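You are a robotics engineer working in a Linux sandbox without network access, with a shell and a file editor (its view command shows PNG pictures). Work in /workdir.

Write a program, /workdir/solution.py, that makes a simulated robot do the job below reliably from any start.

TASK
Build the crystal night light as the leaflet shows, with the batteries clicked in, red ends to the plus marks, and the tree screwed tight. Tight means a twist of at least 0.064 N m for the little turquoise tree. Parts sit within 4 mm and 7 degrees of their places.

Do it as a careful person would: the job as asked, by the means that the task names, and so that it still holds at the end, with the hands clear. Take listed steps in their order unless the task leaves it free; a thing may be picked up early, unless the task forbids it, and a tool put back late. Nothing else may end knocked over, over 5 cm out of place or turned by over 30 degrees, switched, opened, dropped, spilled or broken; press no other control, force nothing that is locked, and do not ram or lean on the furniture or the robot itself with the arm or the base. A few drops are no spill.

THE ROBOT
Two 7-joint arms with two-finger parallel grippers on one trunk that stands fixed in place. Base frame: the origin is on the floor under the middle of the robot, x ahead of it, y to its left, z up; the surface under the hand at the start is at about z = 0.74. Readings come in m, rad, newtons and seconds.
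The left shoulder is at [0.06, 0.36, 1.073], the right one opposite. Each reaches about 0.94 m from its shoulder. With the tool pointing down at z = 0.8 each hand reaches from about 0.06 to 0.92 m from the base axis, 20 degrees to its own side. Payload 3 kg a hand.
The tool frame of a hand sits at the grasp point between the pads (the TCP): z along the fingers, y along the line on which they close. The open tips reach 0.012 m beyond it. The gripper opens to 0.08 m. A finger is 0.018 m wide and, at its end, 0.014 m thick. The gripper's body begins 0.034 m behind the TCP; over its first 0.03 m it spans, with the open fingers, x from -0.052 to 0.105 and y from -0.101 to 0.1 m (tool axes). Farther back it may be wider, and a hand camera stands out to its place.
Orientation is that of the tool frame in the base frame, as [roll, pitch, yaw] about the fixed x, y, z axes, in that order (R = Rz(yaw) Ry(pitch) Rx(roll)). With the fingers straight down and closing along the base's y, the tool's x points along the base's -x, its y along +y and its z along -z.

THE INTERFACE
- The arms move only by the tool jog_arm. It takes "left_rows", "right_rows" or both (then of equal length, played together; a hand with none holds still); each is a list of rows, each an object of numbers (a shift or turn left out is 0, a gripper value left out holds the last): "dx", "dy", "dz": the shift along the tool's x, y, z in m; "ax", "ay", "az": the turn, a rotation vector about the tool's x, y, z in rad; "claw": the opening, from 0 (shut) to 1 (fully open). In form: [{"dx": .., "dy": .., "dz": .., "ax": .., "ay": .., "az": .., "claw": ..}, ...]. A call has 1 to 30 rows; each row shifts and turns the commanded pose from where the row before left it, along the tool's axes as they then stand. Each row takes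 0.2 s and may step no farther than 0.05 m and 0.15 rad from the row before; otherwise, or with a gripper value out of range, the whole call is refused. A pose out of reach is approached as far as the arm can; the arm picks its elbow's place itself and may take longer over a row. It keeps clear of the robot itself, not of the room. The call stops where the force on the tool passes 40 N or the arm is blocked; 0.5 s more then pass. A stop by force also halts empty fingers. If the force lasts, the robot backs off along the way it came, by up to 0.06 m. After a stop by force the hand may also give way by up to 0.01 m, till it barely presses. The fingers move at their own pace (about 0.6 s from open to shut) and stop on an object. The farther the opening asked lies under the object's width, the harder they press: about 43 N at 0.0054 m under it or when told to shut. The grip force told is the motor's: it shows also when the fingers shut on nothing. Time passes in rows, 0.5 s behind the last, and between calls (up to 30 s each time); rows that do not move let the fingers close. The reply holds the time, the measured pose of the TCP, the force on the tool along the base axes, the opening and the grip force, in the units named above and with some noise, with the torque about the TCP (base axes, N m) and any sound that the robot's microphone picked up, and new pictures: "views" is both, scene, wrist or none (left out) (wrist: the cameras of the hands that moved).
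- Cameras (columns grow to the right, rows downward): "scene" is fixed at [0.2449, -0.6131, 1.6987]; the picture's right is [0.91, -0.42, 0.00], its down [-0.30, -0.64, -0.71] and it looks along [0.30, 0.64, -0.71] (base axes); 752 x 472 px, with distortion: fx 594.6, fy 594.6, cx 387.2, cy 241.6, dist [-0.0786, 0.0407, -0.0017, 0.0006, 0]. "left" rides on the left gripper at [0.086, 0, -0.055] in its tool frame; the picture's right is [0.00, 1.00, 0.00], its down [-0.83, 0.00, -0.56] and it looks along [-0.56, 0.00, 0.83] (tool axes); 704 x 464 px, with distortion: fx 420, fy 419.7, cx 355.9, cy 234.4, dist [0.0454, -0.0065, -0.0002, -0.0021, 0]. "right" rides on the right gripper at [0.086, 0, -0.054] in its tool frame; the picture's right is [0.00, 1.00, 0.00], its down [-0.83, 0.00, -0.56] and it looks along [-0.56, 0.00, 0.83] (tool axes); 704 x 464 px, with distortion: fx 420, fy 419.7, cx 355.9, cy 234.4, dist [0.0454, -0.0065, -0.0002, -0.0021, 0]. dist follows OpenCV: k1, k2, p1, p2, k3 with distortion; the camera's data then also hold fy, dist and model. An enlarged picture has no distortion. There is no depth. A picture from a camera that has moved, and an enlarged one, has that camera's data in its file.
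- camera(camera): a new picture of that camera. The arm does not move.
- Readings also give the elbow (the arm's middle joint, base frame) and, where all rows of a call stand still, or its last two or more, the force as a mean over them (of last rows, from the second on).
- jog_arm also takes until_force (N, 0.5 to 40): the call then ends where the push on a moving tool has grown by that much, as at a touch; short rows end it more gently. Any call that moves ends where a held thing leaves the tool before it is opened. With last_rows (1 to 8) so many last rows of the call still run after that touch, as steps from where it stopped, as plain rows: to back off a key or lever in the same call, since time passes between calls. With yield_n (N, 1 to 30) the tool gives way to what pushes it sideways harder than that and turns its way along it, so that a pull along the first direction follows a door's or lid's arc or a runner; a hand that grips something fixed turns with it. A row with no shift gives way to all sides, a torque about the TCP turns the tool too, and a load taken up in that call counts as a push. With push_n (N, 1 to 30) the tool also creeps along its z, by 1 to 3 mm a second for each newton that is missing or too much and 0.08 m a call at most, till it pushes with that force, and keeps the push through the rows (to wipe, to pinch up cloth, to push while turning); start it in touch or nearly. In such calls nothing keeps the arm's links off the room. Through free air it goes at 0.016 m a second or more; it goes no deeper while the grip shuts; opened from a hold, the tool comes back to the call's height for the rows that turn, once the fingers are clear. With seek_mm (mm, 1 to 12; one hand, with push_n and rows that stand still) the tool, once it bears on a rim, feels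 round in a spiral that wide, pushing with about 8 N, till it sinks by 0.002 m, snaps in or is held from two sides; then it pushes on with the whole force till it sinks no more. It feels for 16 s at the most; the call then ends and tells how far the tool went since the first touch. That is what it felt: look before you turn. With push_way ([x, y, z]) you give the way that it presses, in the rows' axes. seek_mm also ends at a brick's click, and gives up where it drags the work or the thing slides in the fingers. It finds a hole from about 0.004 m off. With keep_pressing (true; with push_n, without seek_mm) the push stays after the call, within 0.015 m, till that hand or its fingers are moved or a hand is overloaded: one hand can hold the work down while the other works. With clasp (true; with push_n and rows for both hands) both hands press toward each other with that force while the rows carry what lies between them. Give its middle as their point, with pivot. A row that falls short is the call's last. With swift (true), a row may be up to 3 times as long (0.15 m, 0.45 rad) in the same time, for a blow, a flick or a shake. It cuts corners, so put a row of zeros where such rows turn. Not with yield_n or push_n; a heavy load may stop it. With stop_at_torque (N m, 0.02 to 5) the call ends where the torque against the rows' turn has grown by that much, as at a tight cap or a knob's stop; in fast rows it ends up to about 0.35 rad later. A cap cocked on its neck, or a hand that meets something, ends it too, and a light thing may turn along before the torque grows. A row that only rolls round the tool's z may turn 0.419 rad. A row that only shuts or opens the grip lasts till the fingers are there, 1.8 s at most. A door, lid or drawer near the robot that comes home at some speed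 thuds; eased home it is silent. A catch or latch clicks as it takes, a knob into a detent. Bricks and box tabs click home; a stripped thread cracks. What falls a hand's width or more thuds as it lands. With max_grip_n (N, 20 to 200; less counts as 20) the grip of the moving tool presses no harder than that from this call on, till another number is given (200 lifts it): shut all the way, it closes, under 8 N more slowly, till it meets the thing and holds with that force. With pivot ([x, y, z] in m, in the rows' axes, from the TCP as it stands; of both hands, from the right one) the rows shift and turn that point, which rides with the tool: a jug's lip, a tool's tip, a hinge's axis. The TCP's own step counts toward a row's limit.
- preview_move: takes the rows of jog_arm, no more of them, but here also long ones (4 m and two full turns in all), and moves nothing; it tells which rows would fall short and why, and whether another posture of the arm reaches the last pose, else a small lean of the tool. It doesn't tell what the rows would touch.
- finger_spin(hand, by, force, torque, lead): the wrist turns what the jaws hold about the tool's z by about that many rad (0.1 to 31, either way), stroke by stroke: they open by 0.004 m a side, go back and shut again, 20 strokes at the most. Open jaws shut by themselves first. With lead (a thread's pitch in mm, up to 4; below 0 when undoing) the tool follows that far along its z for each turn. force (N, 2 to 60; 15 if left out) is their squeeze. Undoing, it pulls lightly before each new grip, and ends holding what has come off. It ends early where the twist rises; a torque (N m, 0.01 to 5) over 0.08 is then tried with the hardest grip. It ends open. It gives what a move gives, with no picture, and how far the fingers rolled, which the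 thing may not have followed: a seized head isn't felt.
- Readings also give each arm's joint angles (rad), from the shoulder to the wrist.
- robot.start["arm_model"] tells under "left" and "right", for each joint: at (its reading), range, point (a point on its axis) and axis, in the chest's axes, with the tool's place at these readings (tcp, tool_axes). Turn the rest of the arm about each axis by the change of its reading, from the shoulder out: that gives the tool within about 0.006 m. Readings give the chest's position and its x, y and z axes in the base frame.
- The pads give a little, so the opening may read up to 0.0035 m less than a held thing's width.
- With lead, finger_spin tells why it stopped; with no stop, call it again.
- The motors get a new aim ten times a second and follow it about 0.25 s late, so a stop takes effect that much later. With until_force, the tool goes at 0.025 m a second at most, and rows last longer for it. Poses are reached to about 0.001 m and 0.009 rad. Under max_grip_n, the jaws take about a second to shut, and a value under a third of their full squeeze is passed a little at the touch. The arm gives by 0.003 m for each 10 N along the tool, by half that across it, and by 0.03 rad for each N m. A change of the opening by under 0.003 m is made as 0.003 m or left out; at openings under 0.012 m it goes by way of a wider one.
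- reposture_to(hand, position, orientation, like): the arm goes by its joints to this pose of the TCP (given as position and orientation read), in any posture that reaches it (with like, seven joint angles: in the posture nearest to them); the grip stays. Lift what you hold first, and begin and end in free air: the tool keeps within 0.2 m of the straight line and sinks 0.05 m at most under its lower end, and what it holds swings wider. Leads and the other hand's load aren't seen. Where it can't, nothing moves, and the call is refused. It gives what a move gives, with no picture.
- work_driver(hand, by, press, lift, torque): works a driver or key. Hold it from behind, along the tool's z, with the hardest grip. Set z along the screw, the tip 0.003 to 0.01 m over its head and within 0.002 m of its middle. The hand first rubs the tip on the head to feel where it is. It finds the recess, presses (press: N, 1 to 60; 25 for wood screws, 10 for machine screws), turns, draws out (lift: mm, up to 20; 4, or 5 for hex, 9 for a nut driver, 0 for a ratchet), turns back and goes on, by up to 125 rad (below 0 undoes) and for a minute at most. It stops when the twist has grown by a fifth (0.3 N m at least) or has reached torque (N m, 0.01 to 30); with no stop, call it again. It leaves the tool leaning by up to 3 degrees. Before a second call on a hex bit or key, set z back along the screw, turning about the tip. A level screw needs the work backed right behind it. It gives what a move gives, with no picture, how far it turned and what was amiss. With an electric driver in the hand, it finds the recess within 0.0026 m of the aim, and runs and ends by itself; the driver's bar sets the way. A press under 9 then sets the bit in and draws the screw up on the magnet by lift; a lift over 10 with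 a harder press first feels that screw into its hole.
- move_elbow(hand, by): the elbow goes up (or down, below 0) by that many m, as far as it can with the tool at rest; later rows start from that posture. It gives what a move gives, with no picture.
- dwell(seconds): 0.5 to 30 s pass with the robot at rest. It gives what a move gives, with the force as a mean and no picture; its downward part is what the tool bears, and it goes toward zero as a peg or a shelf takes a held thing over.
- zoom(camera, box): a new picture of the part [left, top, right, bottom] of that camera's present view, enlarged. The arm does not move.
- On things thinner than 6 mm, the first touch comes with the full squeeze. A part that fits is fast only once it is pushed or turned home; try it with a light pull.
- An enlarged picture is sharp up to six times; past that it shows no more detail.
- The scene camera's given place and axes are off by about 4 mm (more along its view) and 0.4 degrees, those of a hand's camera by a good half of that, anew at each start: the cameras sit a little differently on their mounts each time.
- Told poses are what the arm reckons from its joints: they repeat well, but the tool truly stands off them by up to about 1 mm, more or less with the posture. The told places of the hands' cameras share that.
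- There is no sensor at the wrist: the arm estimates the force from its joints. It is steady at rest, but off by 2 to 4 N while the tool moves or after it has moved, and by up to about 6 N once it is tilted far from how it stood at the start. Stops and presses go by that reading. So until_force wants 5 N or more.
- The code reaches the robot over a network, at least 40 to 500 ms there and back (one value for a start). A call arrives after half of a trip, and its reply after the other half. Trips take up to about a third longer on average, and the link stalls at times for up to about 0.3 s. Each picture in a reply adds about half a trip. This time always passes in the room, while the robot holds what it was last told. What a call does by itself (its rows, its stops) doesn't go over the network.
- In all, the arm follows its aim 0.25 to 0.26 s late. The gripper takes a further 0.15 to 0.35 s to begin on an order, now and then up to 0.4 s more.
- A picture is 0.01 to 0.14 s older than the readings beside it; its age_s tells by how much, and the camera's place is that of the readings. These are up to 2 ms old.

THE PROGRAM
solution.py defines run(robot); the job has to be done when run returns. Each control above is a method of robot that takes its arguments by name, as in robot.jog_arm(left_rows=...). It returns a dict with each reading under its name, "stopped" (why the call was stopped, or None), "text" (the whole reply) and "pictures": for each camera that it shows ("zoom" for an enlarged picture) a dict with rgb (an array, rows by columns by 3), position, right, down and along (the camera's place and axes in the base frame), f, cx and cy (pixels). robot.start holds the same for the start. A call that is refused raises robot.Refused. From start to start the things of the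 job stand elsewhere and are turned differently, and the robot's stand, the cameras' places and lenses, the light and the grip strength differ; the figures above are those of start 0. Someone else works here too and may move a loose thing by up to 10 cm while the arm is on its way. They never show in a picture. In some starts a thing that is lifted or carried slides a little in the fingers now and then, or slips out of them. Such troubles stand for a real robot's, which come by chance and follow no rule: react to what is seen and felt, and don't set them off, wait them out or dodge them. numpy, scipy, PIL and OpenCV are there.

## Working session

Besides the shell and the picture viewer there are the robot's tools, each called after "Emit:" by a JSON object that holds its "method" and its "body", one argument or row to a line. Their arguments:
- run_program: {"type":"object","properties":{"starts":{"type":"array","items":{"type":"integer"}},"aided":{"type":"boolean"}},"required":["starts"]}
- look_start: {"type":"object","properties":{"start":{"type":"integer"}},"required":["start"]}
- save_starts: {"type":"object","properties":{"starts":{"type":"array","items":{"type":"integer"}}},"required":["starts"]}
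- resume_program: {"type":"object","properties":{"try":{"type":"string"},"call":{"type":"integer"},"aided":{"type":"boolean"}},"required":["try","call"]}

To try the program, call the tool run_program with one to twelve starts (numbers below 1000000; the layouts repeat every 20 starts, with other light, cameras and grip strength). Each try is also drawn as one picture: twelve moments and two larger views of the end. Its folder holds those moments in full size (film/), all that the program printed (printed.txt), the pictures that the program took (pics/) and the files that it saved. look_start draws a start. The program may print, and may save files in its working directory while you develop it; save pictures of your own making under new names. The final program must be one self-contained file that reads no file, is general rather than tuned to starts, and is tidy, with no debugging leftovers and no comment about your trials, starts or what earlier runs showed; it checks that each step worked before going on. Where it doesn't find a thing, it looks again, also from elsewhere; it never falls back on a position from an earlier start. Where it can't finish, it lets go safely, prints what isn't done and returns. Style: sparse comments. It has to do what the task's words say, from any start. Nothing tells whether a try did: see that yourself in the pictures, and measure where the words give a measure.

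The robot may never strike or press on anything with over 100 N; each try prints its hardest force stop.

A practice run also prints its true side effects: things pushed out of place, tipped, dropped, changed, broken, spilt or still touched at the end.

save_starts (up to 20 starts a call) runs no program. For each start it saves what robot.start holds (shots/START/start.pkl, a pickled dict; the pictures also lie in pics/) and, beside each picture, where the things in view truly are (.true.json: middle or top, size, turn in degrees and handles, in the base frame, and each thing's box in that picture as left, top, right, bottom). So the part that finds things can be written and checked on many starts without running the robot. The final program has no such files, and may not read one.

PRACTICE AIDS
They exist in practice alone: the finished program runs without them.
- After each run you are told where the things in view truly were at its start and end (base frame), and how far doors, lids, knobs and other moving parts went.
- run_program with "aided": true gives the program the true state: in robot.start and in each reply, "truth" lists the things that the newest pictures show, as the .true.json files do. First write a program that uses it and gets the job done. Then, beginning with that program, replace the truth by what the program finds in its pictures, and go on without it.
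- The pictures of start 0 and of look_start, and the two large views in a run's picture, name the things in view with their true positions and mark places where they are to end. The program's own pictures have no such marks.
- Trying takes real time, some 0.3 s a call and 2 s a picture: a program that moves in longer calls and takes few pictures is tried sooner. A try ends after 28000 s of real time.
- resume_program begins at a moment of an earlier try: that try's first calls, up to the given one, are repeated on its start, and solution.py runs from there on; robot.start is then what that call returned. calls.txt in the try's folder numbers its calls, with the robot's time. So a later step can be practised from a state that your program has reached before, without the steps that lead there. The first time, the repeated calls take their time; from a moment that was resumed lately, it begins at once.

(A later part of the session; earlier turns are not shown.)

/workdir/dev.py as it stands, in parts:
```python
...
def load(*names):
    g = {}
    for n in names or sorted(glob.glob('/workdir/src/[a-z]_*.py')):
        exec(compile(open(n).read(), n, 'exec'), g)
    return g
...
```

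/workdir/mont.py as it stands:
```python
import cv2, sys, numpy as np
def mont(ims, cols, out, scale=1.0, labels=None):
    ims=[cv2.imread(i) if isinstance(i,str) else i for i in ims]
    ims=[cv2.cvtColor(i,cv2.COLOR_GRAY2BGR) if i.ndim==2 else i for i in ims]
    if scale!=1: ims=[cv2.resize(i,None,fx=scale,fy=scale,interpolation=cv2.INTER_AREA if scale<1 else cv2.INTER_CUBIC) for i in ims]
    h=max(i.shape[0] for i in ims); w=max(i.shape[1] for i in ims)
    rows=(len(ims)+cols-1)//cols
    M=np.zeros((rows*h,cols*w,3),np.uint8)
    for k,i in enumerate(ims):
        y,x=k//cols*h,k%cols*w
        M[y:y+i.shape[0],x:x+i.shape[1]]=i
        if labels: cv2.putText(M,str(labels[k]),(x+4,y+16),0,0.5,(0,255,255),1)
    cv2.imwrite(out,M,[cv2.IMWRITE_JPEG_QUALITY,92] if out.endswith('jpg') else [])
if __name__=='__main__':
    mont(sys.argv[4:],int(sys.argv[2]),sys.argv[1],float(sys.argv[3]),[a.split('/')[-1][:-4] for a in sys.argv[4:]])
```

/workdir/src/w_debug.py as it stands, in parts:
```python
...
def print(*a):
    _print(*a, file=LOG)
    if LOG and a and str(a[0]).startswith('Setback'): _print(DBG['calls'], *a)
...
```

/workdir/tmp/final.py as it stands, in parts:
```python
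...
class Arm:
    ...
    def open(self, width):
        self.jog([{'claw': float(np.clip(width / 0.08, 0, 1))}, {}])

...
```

View /workdir/tmp/pol.png

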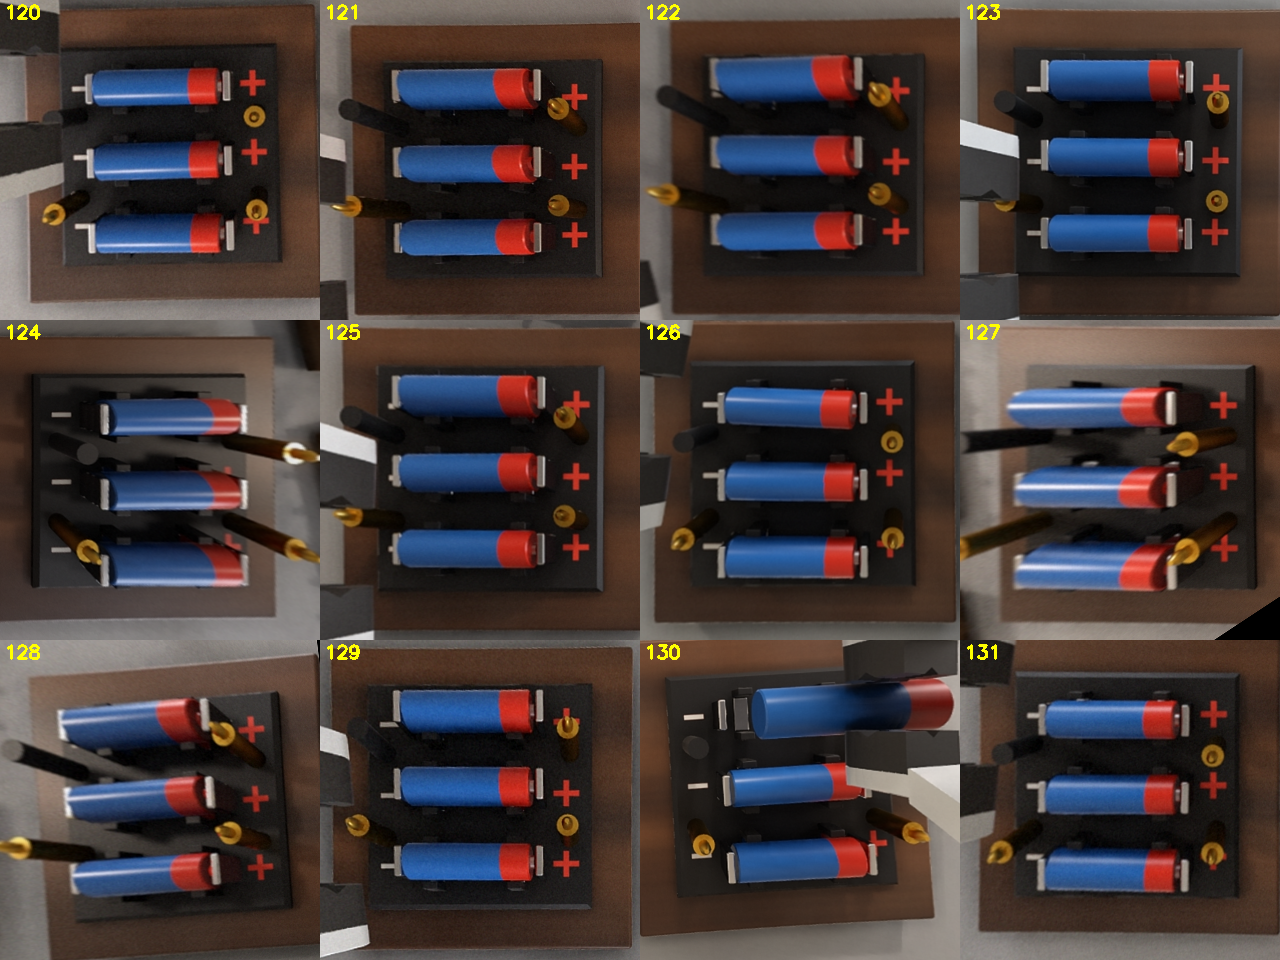

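View /workdir/tmp/brd.png

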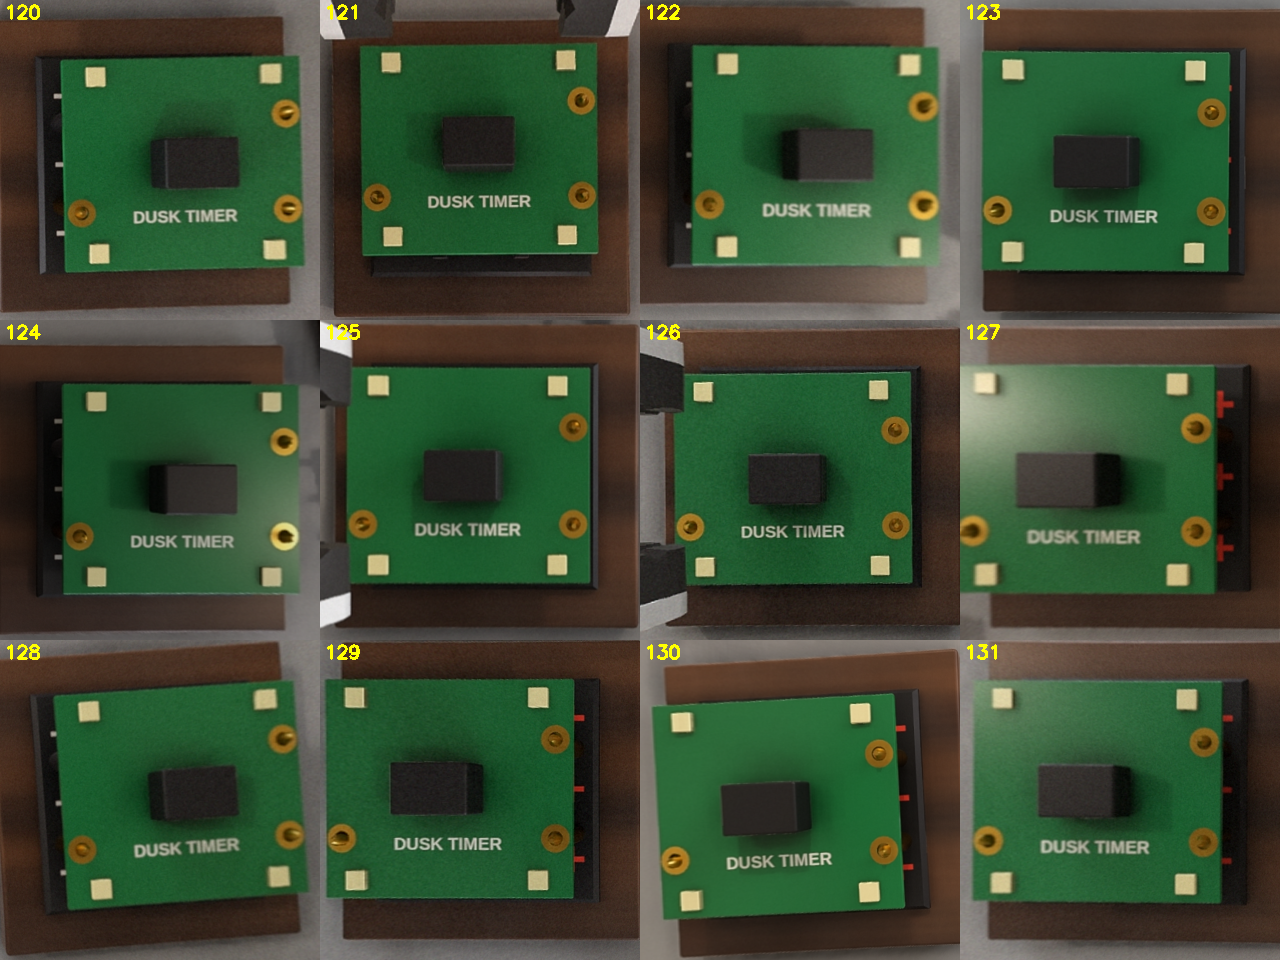

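```bash
cd /workdir; ls runs/053_start130/pics/1[4-6]*_left.png runs/053_start130/pics/1[4-6]*_right.png 2>/dev/null | tr '\n' ' '; python mont.py tmp/m130.png 3 0.55 $(ls runs/053_start130/pics/1[4-6]*_left.png | head -9); sed -n 1440,1720p solution.py
```

```text
runs/053_start130/pics/146_left.png runs/053_start130/pics/148_left.png runs/053_start130/pics/157_left.png runs/053_start130/pics/162_left.png runs/053_start130/pics/164_left.png runs/053_start130/pics/166_left.png runs/053_start130/pics/168_left.png 
    def carried(self):
        return Thing(self.load.kind, self.arm.T @ self.load.T)

    def travel(self, q):
        self.aim, self.hover = q, 0.0
        for stop in self.planner.route(q, self.load):
            self.arm.swing(stop)
            self.check_grip()
        self.hover = self.arm.T[2, 3]

    def use(self, planner):
        """Hands the work over to this planner's arm."""
        if planner is not self.planner:
            self.travel(self.arm.parked)
            self.planner, self.arm, self.hover = planner, planner.arm, 0.0
        if not self.arm.calibrated:
            self.calibrate(self.overview([(0.13, 0.5, 0.42, 10)]))

    def visit(self, tools):
        """Goes to the first of these poses that can be had with room to spare."""
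        tools, boxes = np.array(tools), self.planner.obstacles()
        q, cost = self.planner.postures(tools, tools, boxes)
        good = (cost < 4) & (self.planner.hand_room(tools, self.arm.width, boxes) > 15 * MM)
        if self.load:
            good &= self.planner.load_room(tools, self.load, boxes) > 20 * MM
        if good.any():
            self.travel(q[np.argmax(good)])
        return good.any()

    def overview(self, stations, elsewhere=0):
        scene, views = self.scene, []
        corner = np.array([scene.front, scene.left, scene.table])
        for ahead, aside, height, pitch in stations + ELSEWHERE[elsewhere % 3]:
            if self.visit([camera_over(*corner + (ahead + d, -aside, height), pitch - 150 * min(d, 0))
                           for d in (0, 0.04, -0.04, -0.08, -0.12)]):
                view = self.arm.look(self.carried().boxes() if self.load else [])
                pixels = view.project(grid(range(50, 400, 8), range(-600, -30, 8), [0]) + corner)
                pixels = pixels[view.frames(pixels) & pick_pixels(view.clear, pixels)]
                if len(pixels) > 100:
                    grey = np.median(pick_pixels(view.rgb, pixels), 0)
                    view.balance(grey)
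                    self.arm.grey = self.arm.grey * grey / grey.mean()
                views.append(view)
        return views

    def survey(self, elsewhere=0):
        from_right = abs(self.arm.T[1, 3] - self.scene.left) > 0.4
        views = self.overview(SURVEY[::-1] if from_right else SURVEY, elsewhere)
        self.scene.update(views, self.load)
        return views

    def close_view(self, thing, distance, yaw, lean):
        """A view of the thing from about this distance and direction, if the arm can go there."""
        aims = [pose(thing.middle) @ turn(Z, yaw * k * DEG) @ turn(Y, lean * k * DEG) @ DOWN
                @ pose(-CAMERA[:3, 3] - (distance + d) * CAMERA[:3, 2]) for d in (0, 0.06) for k in (1, 0.7, 0.4)]
        return [self.arm.look()] if self.visit(aims) else []

    def calibrate(self, far_views):
        """Finds how the camera truly sits on the hand, from views of the base or its cover."""
        base, others = self.scene.carrier, self.scene.screens(self.scene.carrier)
        close = [view for station in ((0.17, 0, -22), (0.15, 70, 0), (0.15, -70, 0), (0.24, 0, 20))
                 for view in self.close_view(base, *station)]
        far, near = ([(view, edges) for view in views if (edges := own_edges(view, base.kind.shapes, base.T, others))]
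                     for views in (far_views, close))
        if len(near) < max(len(close) - 1, 2):
            raise Trouble(f'the {base.kind.name} is not where it was')
        mount, T, worst = fit_mount(far + near, CAMERA, base.T)
        if worst > 4 * MM:
            raise Trouble(f'the views of the {base.kind.name} disagree')
        self.arm.mount, self.arm.calibrated = mount, True
        self.scene.move_carrier(T)

    def prepare(self, elsewhere):
        self.helper.arm.swing(self.helper.arm.parked)
        self.arm.mount = CAMERA @ shift(z=(0, 7, -7)[elsewhere % 3] * MM)
        first_views = self.overview([(0.17, 0.18, 0.47, 0), (0.3, 0.16, 0.47, 15)], elsewhere)
        self.scene.find_borders(first_views)
        views = self.survey(elsewhere)
        if not self.scene.carrier:
            raise Trouble('the base is not seen')
        self.calibrate(views)
        for view in first_views + views:
            view.T = view.tool @ self.arm.mount
        self.scene.fixed, self.scene.loose = [], []
        self.scene.update(views)
        self.scene.find_borders(first_views + views)
        if any(self.scene.missing(kind) for kind in (LEAFLET, STAND, BLOCK, REST)):
            self.survey(elsewhere + 1)

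    def inspect(self, views, thing, anew=False):
        """Corrects a loose thing's pose from close views; anew, also which way round it lies."""
        kind, others, propped = thing.kind, self.scene.screens(thing), self.scene.propped(thing)
        T = (best_twin if anew else refine)(views, kind, thing.T, propped, others, (1.5, 0.8, 0.6))
        share = agreement(views, kind.shapes, T, 0.5 * MM, others)
        latest = agreement(views[-1:], kind.shapes, T, MM, others, trust=1)
        if min(share, latest) < 0.35:
            thing.merit = 0
            raise Trouble(f'the {kind.name} is not where it was')
        thing.T = T

    def glance(self):
        """Looks whether everything is still in its place, and surveys the table if not."""
        scene = self.scene
        views = self.overview([OUTLOOK])
        things = [scene.carrier] + scene.loose + [thing for thing in scene.fitted if thing.kind is CRYSTAL]
        changed = not views or any(thing.merit and scene.gone(views, thing) for thing in things)
        if changed:
            self.survey()

    def check_carrier(self, view, slack, least):
        carrier = self.scene.carrier
        others = self.scene.screens(carrier) + (screens([self.carried()]) if self.load else [])
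        T = fit([view], carrier.kind.shapes, carrier.T, carrier.T, leeway(slack, 0, 0, slack),
                (2 * slack, slack, 1, 0.6), others)
        share = agreement([view], carrier.kind.shapes, T, MM, others)
        if share < least or wrong_way_round(view, Thing(carrier.kind, T), others):
            raise Trouble(f'the {carrier.kind.name} is not where it was')
        self.scene.move_carrier(T)

    def check_crystals(self):
        """A crystal that leans in its socket counts as loose again."""
        scene = self.scene
        for view in self.close_view(scene.carrier, 0.26, 0, 30):
            self.check_carrier(view, 3, 0.4)
            for thing in [thing for thing in scene.fitted if thing.kind is CRYSTAL]:
                others, play = scene.screens(thing), leeway(0.7, 0.5, 6, 10)
                poses = [fit([view], CRYSTAL.shapes, thing.T @ tilt, thing.T, play, (5, 3, 1.5, 1), others)
                         for tilt in [pose()] + [turn(axis, 14 * DEG) for axis in unit(ring(1, 0, n=6))]]
                shares = [agreement([view], CRYSTAL.shapes, T, MM, others) for T in poses]
                T = poses[np.argmax(np.add(shares, [0.15 * (lean_of(T) < 6 * DEG) for T in poses]))]
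                if lean_of(T) > 6 * DEG and max(shares) > 0.5:
                    scene.fitted.remove(thing)
                    scene.loose.append(Thing(CRYSTAL, T))

    def slipped(self):
        return self.load and self.arm.width < self.load_width - 6 * MM

    def check_grip(self):
        if self.slipped():
            name, self.load = self.load.kind.name, None
            raise Trouble(f'the {name} slipped out of the fingers')

    def measure_load(self, view):
        """Measures how the thing lies in the fingers, also after a slide. Tells whether it is seen there."""
        def option(start, reaches):
            held = inv(tool) @ fit([view], load.kind.shapes, start, tool, play, reaches)
            share = agreement([view], load.kind.shapes, tool @ held, MM, wanted=wanted)
            step = step_of(held @ inv(self.grip)) / leeway(1, 1, 1, 1)
            slide, sideways = np.linalg.norm(step), np.linalg.norm(tool[:2, :3] @ step[:3])
            return share - 0.012 * slide - 0.025 * max(sideways - 1.5, 0), share, slide, held

        self.check_grip()
        load, tool = self.load, self.arm.T
        play = np.array([3 * MM, 0.5 * MM, 1.5 * MM, 0.5 * DEG, 4 * DEG, 1.5 * DEG])
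        wanted = len(visible_outline(view, load.kind.shapes, tool @ self.grip, ())[0])
        options = [option(tool @ load.T, (0.8, 0.6))]
        for sag, swing in product((0, 6 * MM, 12 * MM), np.array((0, -12, 12, -26, 26)) * DEG):
            options.append(option(raised(tool @ turn(Y, swing) @ self.grip, -sag), (6, 3, 1.5, 0.8, 0.6)))
            if options[-1][0] > np.clip(load.merit - 0.11, 0.66, 0.75):
                break
        _, share, slide, held = max(options, key=lambda option: option[0])
        if share > 0.4:
            load.T, load.merit, self.grip = held, share, held if slide > 4 else self.grip
        return share > 0.4

    def check_load(self, view):
        if not self.measure_load(view) or wrong_way_round(view, self.carried()):
            raise Misfit(f'the {self.load.kind.name} is not in the fingers as it was taken')

    # ---- what to move where

    def to_do(self):
        done = [thing.kind.name for thing in self.scene.fitted + [self.scene.carrier] if thing]
        return [kind for k, kind in enumerate(STEPS) if done.count(kind.name) <= STEPS[:k].count(kind)]

    def due(self):
        return next(iter(self.to_do()), None)

    def seats(self, kind):
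        """The free seats for this kind, on the base or the cover."""
        if kind is BATTERY:
            seats = [along((0, y * MM, BATTERY_SEAT * MM), X) @ turn(Z, roll * DEG)
                     for y in BAYS for roll in (0, -10, 10)]
        elif kind is CRYSTAL:
            floor = (COVER_TOP - SOCKET_DEPTH) * MM
            seats = [T for x, y in SOCKETS for T in spun(flat((x * MM, y * MM, floor), np.pi / 2), 6)]
        else:
            height, order = {BOARD: (BOARD_SEAT, 1), COVER: (PLINTH, 4), TREE: (BOSS_TOP, 24), CASE: (0, 4)}[kind]
            seats = spun(shift(z=height * MM), order)
        seats = [self.scene.carrier.T @ T for T in seats]
        taken = [thing.T for thing in self.scene.fitted if thing.kind is kind]
        free = [T for T in seats if all(apart(T, other) > 10 * MM for other in taken)]
        return free[:3] if kind is BATTERY and len(free) == len(seats) else free

    def to_seat(self, thing):
        fitting, lying = FITTINGS[thing.kind], lean_of(thing.T) > 0.5
        special = {TREE: (), CRYSTAL: (-24, -32, -40)} if lying else {TREE: (0,)}
        seats, leans = self.seats(thing.kind), special.get(thing.kind, SLIGHT_LEANS)
        stroke = STROKE if thing.kind is TREE else 0
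        return Errand(seats, fitting.over * MM, leans, fitting.slack * MM, stroke, np.zeros(len(seats)))

    def to_table(self, thing, *more_rests, places=4):
        """Errands that leave the thing in a roomy place, standing rather than lying."""
        for rest in thing.kind.rests + more_rests:
            middle = carry(rest, thing.kind.middle) * (1, 1, 0)
            radius = np.linalg.norm((carry(rest, thing.kind.skin) - middle)[:, :2], axis=1).max()
            spots = self.main.free_spots(thing, radius, places)
            goals = [T @ pose(-middle) @ rest for spot in spots for T in spun(pose(spot), 12)]
            tipping = abs(lean_of(rest) - lean_of(thing.T)) > 0.5
            leans = STEEP_LEANS if tipping else SLIGHT_LEANS + (-32, 32)
            risks = 20 * self.scene.brink([goal[0, 3] for goal in goals])
            yield Errand(goals, 45 * MM, leans, 12 * MM, 0, risks - risks.min(initial=np.inf))

    def best_plan(self, moves):
        """The cheapest plan for any of these things and errands. The helper steps in only where that pays."""
        plans = [plan for move in moves if (plan := self.main.plan(*move))]
        if all(plan.cost > HELP + 2 for plan in plans):
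            plans += [plan._replace(cost=plan.cost + HELP) for move in moves if (plan := self.helper.plan(*move))]
        return min(plans, key=lambda plan: plan.cost, default=None)

    def handy(self, thing):
        """Whether the job could go on with the thing lying like this."""
        self.scene.loose.append(thing)
        if thing.kind is self.due():
            better = [errand for errand, rest in zip(self.to_table(thing), thing.kind.rests)
                      if lean_of(rest) < lean_of(thing.T) - 0.5]
            moves = [(thing, errand) for errand in [self.to_seat(thing), *better]]
        else:
            moves = [(part, errand) for part in self.scene.of(self.due())
                     for errand in [self.to_seat(part), *self.to_table(part)]]
        possible = any(planner.plan(*move) for planner in (self.main, self.helper) for move in moves)
        self.scene.loose.remove(thing)
        return possible

    def aside(self, things):
        """A plan that moves one of these things to a roomy place."""
        rounds = zip(*[[(thing, errand) for errand in self.to_table(thing)] for thing in things])
        return next(filter(None, map(self.best_plan, rounds)), None)

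    def clear_lamp(self):
        """A plan for a part that would be hard to get at once the lamp stands tall beside it."""
        scene, lamp = self.scene, self.scene.lamp()
        for thing in scene.of(TREE) + scene.of(CRYSTAL):
            if thing.merit and apart(pose(thing.middle), lamp.T) < 0.19:
                scene.fixed.append(lamp)
                later = self.aside([thing])
                scene.fixed.remove(lamp)
                now = (not later or later.cost > 7) and self.aside([thing])
                if now and (not later or later.cost > now.cost + 2):
                    return now
        return None

    def choose(self, kind):
        """A plan for the part that is due, or else for one that is in the way."""
        def for_itself():
            return self.best_plan([(thing, self.to_seat(thing)) for thing in wanted]) or self.aside(wanted)

        if kind is COVER and self.clearings < 3 and (plan := self.clear_lamp()):
            self.clearings += 1
            return plan
        wanted = [thing for thing in self.scene.of(kind) if thing.merit]
        if not wanted:
            raise Trouble(f'no {kind.name} is seen')
        plan = for_itself()
        neighbours = [other for other in self.scene.loose if other.kind.holds and other.merit and other not in wanted]
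        neighbours.sort(key=lambda other: min(box.gap(thing.middle) for thing in wanted for box in other.boxes()))
        for other in [] if plan else neighbours[:4]:
            self.scene.loose.remove(other)
            freed = for_itself()
            self.scene.loose.append(other)
            plan = freed and self.aside([other])
            if plan:
                break
        plan = plan or next((sweep for planner in (self.main, self.helper) for thing in wanted
                             if (sweep := planner.sweep(thing))), None)
        if not plan:
            raise Trouble(f'the hands cannot get at the {kind.name}')
        return plan

    # ---- handling
```

```bash
cd /workdir; sed -n 1720,2000p solution.py
```

```text
    # ---- handling

    def take(self, plan):
        self.use(plan.planner)
        arm, thing, views = self.arm, plan.thing, []
        if thing.kind.flips_of(thing.T):  # Seen end on, its two ends look alike.
            views = self.close_view(thing, 0.17, 0, 30) or self.close_view(thing, 0.17, -70, 30)
        for attempt in range(3):
            self.travel(plan.posture)
            arm.open(plan.opening)
            views, expected = views + [arm.look()], thing.T
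            self.inspect(views, thing, anew=attempt == 0)
            if apart(thing.T, expected) < 2.5 * MM and angle_between(thing.T, expected) < 4 * DEG:
                break
            plan = self.planner.plan(thing, plan.errand)
            if not plan:
                raise Trouble(f'the hand cannot get at the {thing.kind.name}')
        else:
            raise Trouble(f'the {thing.kind.name} does not keep its place')
        arm.reach(backed(thing.T @ plan.grasp, LAST_LOOK), stride=6 * MM)
        self.inspect(views + [arm.look()], thing)
        grasp = thing.T @ plan.grasp
        arm.glide(backed(grasp, 16 * MM), 3 * MM, until_force=9)
        arm.glide(grasp, 2.5 * MM, until_force=9)
        if apart(arm.T, grasp) > 2.5 * MM:
            raise Stuck(f'the fingers did not get down to the {thing.kind.name}')
        arm.shut(thing.kind.squeeze)
        if not -5.5 * MM < arm.width - plan.width < 3 * MM:
            arm.open(plan.opening)
            raise Stuck(f'the fingers missed the {thing.kind.name}')
        held = inv(arm.T) @ facing(thing, arm.T)
        held[1, 3] -= (inv(arm.T) @ grasp)[1, 3]
        self.load, self.grip, self.load_width = Thing(thing.kind, held), held, arm.width
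        self.scene.loose.remove(thing)
        arm.glide(raised(arm.T, 15 * MM), 4 * MM)
        self.check_grip()
        arm.reach(raised(arm.T, 25 * MM), 3 * MM)
        self.check_load(arm.look())

    def sweep(self, plan):
        self.use(plan.planner)
        arm, thing = self.arm, plan.thing
        self.travel(plan.posture)
        expected = thing.middle
        self.inspect([arm.look()], thing)
        start = pose(thing.middle - expected) @ plan.tool
        arm.shut(20)
        arm.reach(backed(start, 27 * MM), stride=6 * MM, until_force=9)
        arm.glide(start, 2.5 * MM, until_force=7)
        if apart(arm.T, start) > 4 * MM:
            raise Stuck(f'the fingers did not get down beside the {thing.kind.name}')
        arm.glide(pose(plan.stroke) @ arm.T, 2 * MM, until_force=12 if thing.kind is CASE else 6)
        arm.glide(pose(-3 * MM * unit(plan.stroke)) @ arm.T)
        self.back_off()
        self.use(self.main)
        self.survey()

    def let_go(self, slack):
        arm = self.arm
        arm.open(arm.width + max(slack, 4.5 * MM))
        thing, self.load = self.carried(), None
        clear = backed(arm.T, HOVER)
        arm.glide(backed(arm.T, 20 * MM), 4 * MM)
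        arm.reach(clear, 3 * MM)
        return thing

    def set_down(self, goal):
        arm = self.arm
        self.measure_load(arm.look())
        home = goal @ inv(self.load.T)
        arm.reach(raised(home, 30 * MM), 3 * MM, stride=5 * MM, until_force=12)
        arm.lower(raised(home, -3 * MM))
        self.check_grip()
        thing = self.let_go(12 * MM)
        thing.T = goal
        self.scene.loose.append(thing)
        self.scene.tried.append((thing.kind, thing.middle))
        self.inspect([arm.look()], thing)

    def line_up(self, place):
        """Brings the load right over its place on the carrier, by sight of both. Tells the tool's pose there."""
        arm, scene, fitting = self.arm, self.scene, FITTINGS[self.load.kind]
        for height, slack, least in ((fitting.over, 3, 0.4), (fitting.entry + 8, 1, 0.2)):
            for _ in range(3):
                held = self.load.T
                arm.reach(raised(scene.carrier.T @ place @ inv(held), height * MM), stride=8 * MM)
                view = arm.look()
                self.check_load(view)
                self.check_carrier(view, slack, least)
                home = scene.carrier.T @ place @ inv(self.load.T)
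                fits = self.planner.hand_room(home[None], arm.width, self.planner.obstacles())[0] > -2 * MM
                steady = angle_between(held, self.load.T) < 4 * DEG
                if steady or not fits:
                    break
            if not (steady and fits):
                raise Misfit(f'the {self.load.kind.name} lies badly in the fingers')
        return home

    def insert(self, home):
        """Lowers the load by feel and presses it home. Tells whether it went in."""
        arm, fitting = self.arm, FITTINGS[self.load.kind]
        arm.snapped = False
        for height in (fitting.entry + 5, fitting.entry + 2, -1.5):
            if not arm.glide(raised(home, height * MM), 1.3 * MM, until_force=7):
                break
        self.check_grip()
        if arm.T[2, 3] - home[2, 3] > (fitting.entry + 4) * MM:
            return False
        if arm.T[2, 3] - home[2, 3] > fitting.snug * MM:
            arm.push(fitting.pushes[0], seek_mm=3)
        for force in fitting.pushes:
            if arm.snapped or arm.T[2, 3] - home[2, 3] > fitting.snug * MM:
                break
            arm.push(force)
        self.check_grip()
        return -4 * MM < arm.T[2, 3] - home[2, 3] < fitting.snug * MM

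    def click_in(self, battery):
        """Presses the battery down with shut fingers. Tells whether it snapped in or lies as low as it should."""
        arm, axis = self.arm, battery.T[:3, 2]
        axes = arm.T[:3, :3]
        way = unit(axes[:, 2] - axis * (axis @ axes[:, 2]))
        standoff = 7.16 * MM + np.abs(way @ axes) @ (9 * MM, 14 * MM, TIP)
        arm.shut(40)
        for offset, force in ((0, 22), (0, 30), (-8 * MM, 30), (8 * MM, 30)):
            top = pose(battery.middle + offset * axis - standoff * way, axes)
            arm.reach(raised(top, 15 * MM))
            arm.glide(top, 1.3 * MM, until_force=7)
            arm.push(force)
            proud = (top[:3, 3] - arm.T[:3, 3]) @ way
            arm.glide(raised(arm.T, 20 * MM), 4 * MM)
            if arm.snapped or proud < 1.5 * MM:
                break
        arm.reach(raised(top, 50 * MM), 3 * MM)
        arm.open(0.04)
        return arm.snapped or proud < 1.5 * MM

    def screw_tight(self, seat):
        """Turns the tree, stroke by stroke, until the twist rises at the end of its thread."""
        arm = self.arm
        start = flat(carry(seat, (0, 0, 60.3 * MM)), yaw_of(arm.T @ DOWN)) @ DOWN
        if apart(arm.T, start) > 2 * MM or angle_between(arm.T, start) > 1.5 * DEG:
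            arm.open(arm.width + 12 * MM)
            arm.reach(start, stride=2 * MM, until_force=9)
        rolled = arm.spin(STROKE)
        while not arm.stopped and rolled < 36:
            arm.reach(raised(start, arm.T[2, 3] - start[2, 3]))
            rolled += max(arm.spin(STROKE), 0.5)
        if rolled < 10 or 'twist' not in (arm.stopped or ''):
            for _ in range(int(min(rolled, 19) / STROKE) + 2):
                arm.open(0.062)
                arm.reach(raised(start, arm.T[2, 3] - start[2, 3]) @ turn(Z, STROKE))
                arm.spin(-STROKE)
            self.let_go(12 * MM)
            raise Trouble('the tree did not screw down')

    def install(self, seat):
        kind, scene = self.load.kind, self.scene
        place = inv(scene.carrier.T) @ seat
        if not any(self.insert(self.line_up(place)) for _ in range(3)):
            raise Misfit(f'the {kind.name} does not go in')
        seat = scene.carrier.T @ place
        if kind is TREE:
            self.screw_tight(seat)
        thing = self.let_go(FITTINGS[kind].slack * MM)
        thing.T = seat
        scene.loose.append(thing)
        if kind is BATTERY and not (self.arm.snapped or self.click_in(thing)):
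            raise Trouble('the battery did not click in')
        view, others = self.arm.look(), scene.screens(thing)
        T = refine([view], kind, seat, False, others, (1.5, 0.8, 0.6))
        share = agreement([view], kind.shapes, T, MM, others)
        if share < 0.4 or apart(T, seat) > 4 * MM or wrong_way_round(view, thing, others):
            raise Trouble(f'the {kind.name} is not in its place')
        scene.loose.remove(thing)
        if kind is COVER:
            thing, scene.carrier = scene.carrier, Thing(SET_COVER, T)
        scene.fitted.append(thing)

    def deliver(self, installing=True):
        """Installs the load if it is due and the hand fits there; else sets it on the table."""
        thing = self.carried()
        straight = np.pi - lean_of(self.load.T) < {TREE: 15, CASE: 30}.get(thing.kind, 180) * DEG
        if installing and thing.kind is self.due() and straight:
            for seat, posture in self.planner.deliveries(self.load, self.to_seat(thing)):
                self.travel(posture)
                return self.install(seat)
        hanging = DOWN @ self.load.T
        hanging = raised(hanging, max(-carry(hanging, thing.kind.skin)[:, 2].min(), TIP + MM))
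        for best, others in zip(self.to_table(thing, hanging), self.to_table(thing, hanging, places=16)):
            ways = self.planner.deliveries(self.load, best) or self.planner.deliveries(self.load, others)[:24]
            if ways:
                goal, posture = next((way for way in ways[::2] if self.handy(Thing(thing.kind, way[0]))), ways[-1])
                self.travel(posture)
                return self.set_down(goal)
        raise Trouble(f'there is no place for the {thing.kind.name}')

    # ---- the whole job

    def back_off(self):
        """Draws the hand out of whatever it was doing, up to the height at which it arrived."""
        arm = self.arm
        depth = self.hover - arm.T[2, 3]
        if depth > 5 * MM:
            arm.glide((raised if self.load else backed)(arm.T, depth), 6 * MM)

    def recover(self, setbacks):
        trouble = setbacks[-1]
        self.back_off()
        if self.slipped():
            self.load = None
        elif isinstance(trouble, Stuck) or str(trouble) in map(str, setbacks[-3:-1]):
            self.planner.shunned.append(self.aim)
        if self.load and isinstance(trouble, Misfit):
            self.deliver(installing=False)
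        if self.main.arm.calibrated:
            self.use(self.planner if self.load else self.main)
            self.survey(len(setbacks))

    def build(self):
        setbacks, troubled = [], False
        for _ in range(MOST_MOVES):
            try:
                if troubled:
                    self.recover(setbacks)
                    troubled = False
                if not self.main.arm.calibrated:
                    self.prepare(len(setbacks))
                if not self.due():
                    return
                if not self.load:
                    self.use(self.main)
                    self.glance()
                    if self.due() in (TREE, CASE):
                        self.check_crystals()
                    plan = self.choose(self.due())
                    if isinstance(plan, Sweep):
                        self.sweep(plan)
                        continue
                    self.take(plan)
                self.deliver()
            except self.troubles as error:
                print('Setback:', error)
                setbacks, troubled = setbacks + [error], True
                if len(setbacks) > MOST_SETBACKS:
                    return

    def empty_hand(self):
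        if self.load:
            self.deliver(installing=False)

    def lower_load(self):
        """The last way to let go: straight down, by feel."""
        if self.load:
            gap = carry(self.carried().T, self.load.kind.skin)[:, 2].min() - self.scene.table
            self.arm.lower(raised(self.arm.T, -gap - 3 * MM))
            self.let_go(12 * MM)

    def withdraw(self):
        if self.main.arm.calibrated:
            self.use(self.main)
            self.overview([OUTLOOK])

    def wind_up(self):
        """Sets down what is still in the fingers, takes the hands away and says what is left to do."""
        for step in (self.back_off, self.empty_hand, self.lower_load, self.back_off, self.withdraw):
            try:
                step()
            except self.troubles as error:
                print('Setback:', error)
        left = ', '.join(kind.name for kind in self.to_do())
        print(f'Not done; still to be fitted: {left}.' if left else 'The night light is built.')


def run(robot):
    builder = Builder(robot)
    try:
        builder.build()
    finally:
        builder.wind_up()
```

View /workdir/tmp/m130.png

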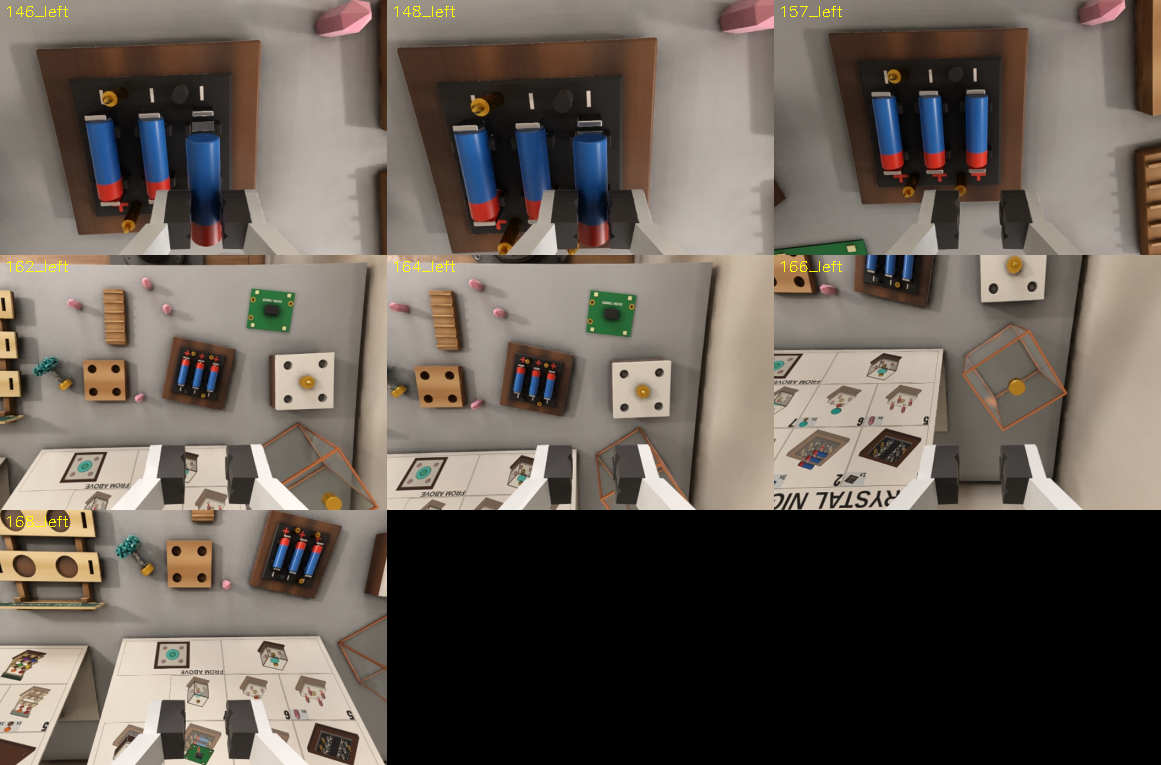

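```bash
cd /workdir; grep -n "def spin" -A14 solution.py; grep -n "TIGHT\|STROKE =" solution.py; grep -h -i "twist" runs/049_start*/log.txt runs/052_start*/log.txt | cut -c1-330 | head -20; for s in 120 121 122 123 124 125 126 127 128 129 130 131; do echo -n "$s spins: "; grep -c finger_spin runs/053_start$s/calls.txt; done; grep -n "#" solution.py | cut -c1-150; grep -n "open(\|pickle\|\.json\|truth\|import " solution.py | grep -v "arm.open\|def open" 
```

```text
770:    def spin(self, angle):
771-        """Screws what the fingers hold in or out. Tells how far they rolled."""
772-        reply = self.robot.finger_spin(hand=self.hand, by=float(angle), force=20.0, torque=TWIST,
773-                                       lead=float(np.sign(angle)))
774-        return self.note(reply)['fingers rolled']
775-
776-    def swing(self, q):
777-        """Goes to a posture by the joints, in legs: short ones where the wrist is straight or the arm refuses."""
778-        start, done = self.q, 0
779-        straight = min(start[5], q[5]) < 0.15 and max(start[5], q[5]) > -0.15
780-        leg = 1 / np.ceil(np.abs(q - start).max() / (0.2 if straight else 1) + 0.01)
781-        while done < 0.999:
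782-            stop = start + min(done + leg, 1) * (q - start)
783-            T = self.chain.tools(stop[None])[0]
784-            try:
1416:STROKE = 1.6
  403 t=750.2 fin L0 by=1.6 force=20.0 torqu=0.09 lead=1.0 p=[591.8 220.6 877.2] F=[-0.1 -0.3  1.2] w=66.4 g=0   the twist at the wrist rose to the torque asked for fingers rolled: 0.733 strokes: 2
[403] rolled 18.399000000000004 the twist at the wrist rose to the torque asked for
  393 t=743.8 fin L0 by=1.6 force=20.0 torqu=0.09 lead=1.0 p=[426.  198.7 877.1] F=[0.1 1.1 0.2] w=64.8 g=0   the twist at the wrist rose to the torque asked for fingers rolled: 0.733 strokes: 2
[393] rolled 18.399000000000004 the twist at the wrist rose to the torque asked for
  468 t=870.0 fin L0 by=1.6 force=20.0 torqu=0.09 lead=1.0 p=[458.8 256.1 877.8] F=[-0.1 -1.3  0.6] w=66.0 g=0   the twist at the wrist rose to the torque asked for fingers rolled: 1.1 strokes: 3
[468] rolled 18.766000000000005 the twist at the wrist rose to the torque asked for
  398 t=746.5 fin L0 by=1.6 force=20.0 torqu=0.09 lead=1.0 p=[378.4 167.5 875.3] F=[-0.5  1.   0.1] w=65.0 g=0   the twist at the wrist rose to the torque asked for fingers rolled: 0.733 strokes: 2
[398] rolled 18.399000000000004 the twist at the wrist rose to the torque asked for
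  390 t=878.5 fin L0 by=1.6 force=20.0 torqu=0.09 lead=1.0 p=[438.4 157.6 877.1] F=[ 0.7 -0.9  1.2] w=64.9 g=0   the twist at the wrist rose to the torque asked for fingers rolled: 0.733 strokes: 2
[390] rolled 18.399000000000004 the twist at the wrist rose to the torque asked for
  616 t=1135.8 fin L0 by=1.6 force=20.0 torqu=0.09 lead=1.0 p=[467.3 160.3 878.7] F=[-0.8  0.1  0.4] w=65.4 g=0   the twist at the wrist rose to the torque asked for fingers rolled: 0.733 strokes: 2
[616] rolled 18.399000000000004 the twist at the wrist rose to the torque asked for
  492 t=1026.6 fin L0 by=1.6 force=20.0 torqu=0.09 lead=1.0 p=[368.8 262.9 878.2] F=[ 1.2 -0.6 -0.3] w=65.2 g=0   the twist at the wrist rose to the torque asked for fingers rolled: 0.733 strokes: 2
[492] rolled 18.399000000000004 the twist at the wrist rose to the torque asked for
  390 t=757.9 fin L0 by=1.6 force=20.0 torqu=0.09 lead=1.0 p=[536.9 167.7 876.8] F=[ 1.4 -0.5  2.4] w=66.2 g=0   the twist at the wrist rose to the torque asked for fingers rolled: 0.733 strokes: 2
[390] rolled 18.399000000000004 the twist at the wrist rose to the torque asked for
  444 t=928.3 fin L0 by=1.6 force=20.0 torqu=0.09 lead=1.0 p=[361.8 142.  877.8] F=[ 0.  -0.1  1.1] w=66.6 g=0   the twist at the wrist rose to the torque asked for fingers rolled: 1.1 strokes: 3
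[444] rolled 18.766000000000005 the twist at the wrist rose to the torque asked for
  402 t=830.5 fin L0 by=1.6 force=20.0 torqu=0.09 lead=1.0 p=[424.8 279.7 878.2] F=[ 1.3  1.1 -0.7] w=64.6 g=0   the twist at the wrist rose to the torque asked for fingers rolled: 1.1 strokes: 3
[402] rolled 18.766000000000005 the twist at the wrist rose to the torque asked for
120 spins: 12
121 spins: 12
122 spins: 12
123 spins: 12
124 spins: 12
125 spins: 12
126 spins: 12
127 spins: 12
128 spins: 12
129 spins: 12
130 spins: 12
131 spins: 12
28:# ---------------------------------------------------------------- geometry
149:# ---------------------------------------------------------------- pictures
151:# Colour mixes that rise where a picture passes into a shape of that colour.
159:# Colours by each channel's share of the mean, and that mean against the table's.
176:# A convex shape (or, with loop, an outline in order). Solid ones hide what lies behind them.
396:# ---------------------------------------------------------------- the kit (sizes in mm)
398:# A place for the fingers: the middle, the lines they may close on, the width there, how far below
399:# the middle the tips reach, and the cost of choosing it.
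406:    shapes: list                    # its outlines in pictures
407:    solids: list                    # cuboids to keep clear of
408:    spots: list                     # (colour, points) that tell it apart; the search starts from the first
409:    pitch: float                    # spacing of that search
411:    rests: tuple = (np.eye(4),)     # how it can lie on a level top
412:    heights: tuple = (0,)           # how high over the table that top can be
413:    yaws: tuple = (0, 90)           # the turns that look different
414:    steepest: float = 50            # how far it may lean after a fall
415:    twins: tuple = (0,)             # turns about its own z that look nearly alike
416:    marks: tuple = ()               # spots that tell those turns apart
417:    flips: tuple = ()               # end-for-end turns that look nearly alike when it lies
581:# ---------------------------------------------------------------- the arms
743:            self.push(5)  # A move that starts under load would jolt.
810:# ---------------------------------------------------------------- finding things
1101:# ---------------------------------------------------------------- planning
1105:# goals: poses for the thing; rise: how high over them it arrives; slack: how far the fingers open there;
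1106:# stroke: how far the hand has to roll there; risks: a cost for each goal.
1108:# grasp: the tool in the thing's frame; posture: that of the arm over the thing.
1110:# A push along the table with shut fingers. tool: where it begins; stroke: its way.
1399:# ---------------------------------------------------------------- the job
1401:# Heights over the seat in mm: where a part arrives, where it can first touch, and from where on it may sit tight.
1402:# Then the forces that press it home, and how far the fingers open to leave it.
1412:# Camera stations: ahead of the table's front edge, aside from its left one, over its top, and the pitch.
1439:    # ---- moving and looking
1610:    # ---- what to move where
1720:    # ---- handling
1725:        if thing.kind.flips_of(thing.T):  # Seen end on, its two ends look alike.
1917:    # ---- the whole job
2:from collections import namedtuple
3:from dataclasses import dataclass, replace
4:from itertools import product
6:import cv2
7:import numpy as np
8:from scipy.ndimage import gaussian_filter1d
9:from scipy.spatial.transform import Rotation
```

```bash
cd /workdir; cat > tmp/surv.py <<'E'
import sys, glob, json, os
s=sys.argv[1]
out=[]
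for f in sorted(glob.glob(f'runs/053_start{s}/pics/*.json')):
    c=json.load(open(f)); n=os.path.basename(f)[:-5]
    out.append(f"{n.replace('_left','').replace('_right','R')}:{c['position'][2]:.2f}")
print(s,' '.join(out))
E
for s in 121 125 127; do python tmp/surv.py $s; done; cat runs/053_start122/printed.txt
```

```text
121 000:1.10 000R:1.05 000_scene:1.46 003:1.21 007:1.21 010:1.22 012:1.22 015:1.22 018:1.22 028:0.86 043:0.89 048:0.89 052:1.00 055:1.24 060:0.89 064:0.86 071:0.87 076:0.90 079:0.88 089:0.92 092:1.24 097:0.87 099:0.84 106:0.85 111:1.16 113:1.16 116:1.16 118:1.16 121:1.24 126:0.88 128:0.85 135:0.86 138:0.87 140:0.85 149:0.89 153:1.24 159:0.87 161:0.83 167:0.85 172:0.87 174:0.85 183:0.89 186:1.24 191:0.90 193:0.86 199:0.88 203:0.92 205:0.89 214:0.94 216:1.24 220:0.92 223:0.88 229:0.90 232:0.93 234:0.91 243:0.94 247:1.24 251:0.88 256:0.88 258:0.85 264:0.86 266:0.92 268:0.90 277:0.94 280:1.24 286:0.88 288:0.85 294:0.86 297:0.92 299:0.89 308:0.94 312:1.24 317:0.89 320:0.89 322:0.86 328:0.87 331:0.93 333:0.91 342:0.95 345:1.24 350:0.88 353:0.88 356:0.85 362:0.86 365:0.92 367:0.90 375:0.94 381:1.24 383:1.05 386:0.92 388:0.89 394:0.90 401:0.84 407:0.86 413:1.24 415:1.05 418:0.91 420:0.88 426:0.89 429:0.98 431:0.95 468:0.99 471:1.24 474:1.05 479:1.01 481:0.98 487:0.99 490:1.12 492:1.03 501:1.03 505:1.24
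125 000:1.15 000R:1.11 000_scene:1.37 003:1.21 007:1.21 010:1.22 012:1.22 015:1.22 017:1.22 027:0.86 036:0.89 041:0.89 046:1.00 050:1.24 055:0.87 058:0.83 065:0.85 069:0.87 071:0.85 081:0.89 085:1.24 091:0.87 093:0.83 100:0.85 105:0.87 107:0.85 117:0.89 121:1.24 126:0.88 128:0.85 137:1.16 139:1.16 142:1.16 144:1.16 146:1.24 151:0.89 153:0.85 160:0.87 164:0.89 167:0.87 176:0.91 180:1.24 184:0.90 187:0.86 193:0.88 196:0.92 198:0.90 207:0.94 210:1.24 215:0.92 217:0.88 223:0.90 227:0.93 229:0.91 238:0.93 241:1.24 245:0.88 249:0.88 251:0.85 257:0.86 259:0.92 261:0.90 270:0.94 273:1.24 279:0.88 281:0.85 287:0.86 289:0.92 291:0.90 301:0.94 304:1.24 308:0.88 310:0.85 317:0.86 319:0.92 321:0.90 329:0.94 333:1.24 337:0.86 340:0.88 342:0.85 348:0.86 352:0.92 354:0.89 362:0.94 365:1.24 367:1.05 372:0.92 374:0.89 380:0.90 385:0.84 392:0.85 396:1.24 398:1.05 401:0.91 403:0.88 409:0.89 413:0.98 415:0.95 452:0.99 455:1.24 457:1.05 460:1.01 462:0.98 469:0.99 472:1.12 474:1.03 484:1.03 487:1.24
127 000:1.12 000R:1.08 000_scene:1.48 005:1.21 009:1.21 012:1.22 015:1.22 017:1.22 020:1.22 047:0.86 070:0.89 075:0.89 082:1.00 085:1.24 090:0.87 092:0.84 099:0.85 103:0.87 105:0.85 116:0.89 122:1.24 127:0.87 129:0.83 136:0.85 141:0.87 143:0.85 151:0.89 156:1.24 172:0.85 176:0.86 178:0.82 184:0.83 193:0.84 196:0.83 205:0.86 209:1.24 212:1.22 214:1.22 216:1.22 218:1.22 233:0.85 235:0.82 242:0.83 259:0.87 262:0.85 271:0.90 275:1.24 279:0.93 281:0.90 288:0.91 291:0.95 293:0.92 302:0.95 305:1.24 309:0.89 313:0.89 315:0.86 321:0.87 324:0.94 326:0.91 335:0.95 338:1.24 343:0.88 346:0.85 352:0.86 354:0.92 356:0.89 365:0.94 369:1.24 373:0.91 375:0.87 381:0.89 385:0.95 387:0.92 395:0.96 397:1.24 401:0.91 407:0.91 410:1.16 412:1.16 414:1.16 416:1.16 418:1.24 423:0.91 426:0.91 428:0.87 434:0.89 437:0.95 439:0.92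 448:0.96 450:1.24 452:1.05 455:0.88 457:0.85 463:0.86 467:0.87 473:0.88 476:1.24 478:1.05 481:0.91 483:0.88 490:0.89 494:0.81 500:0.82 504:1.24 506:1.05 511:0.91 514:0.91 516:0.88 522:0.89 525:0.98 527:0.95 564:0.99 569:1.24 571:1.05 574:1.01 577:0.98 583:0.99 587:1.12 589:1.03 598:1.03 601:1.24
The night light is built.
```

```bash
cd /workdir; p=runs/053_start121/pics; q=runs/053_start125/pics; r=runs/053_start127/pics; python mont.py tmp/mset.png 4 0.46 $p/092_left.png $p/099_left.png $p/106_left.png $p/121_left.png $q/121_left.png $q/126_left.png $q/128_left.png $q/146_left.png $r/397_left.png $r/401_left.png $r/407_left.png $r/418_left.png
```

```text
(no output)
```

View /workdir/tmp/mset.png

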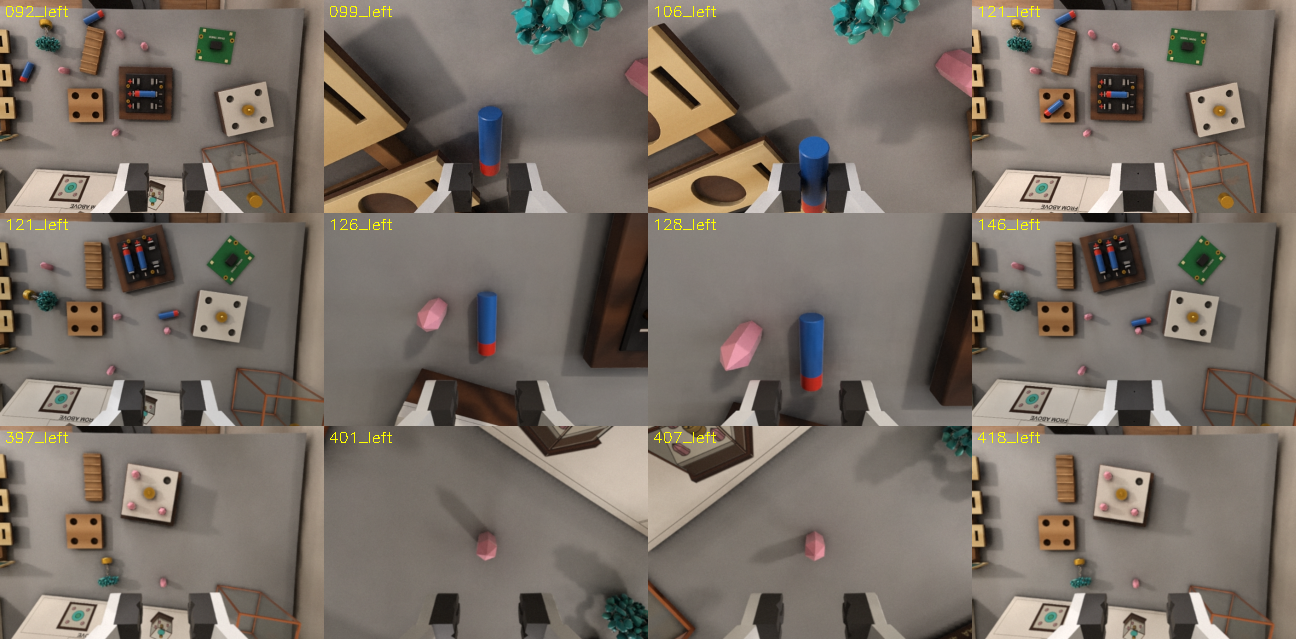

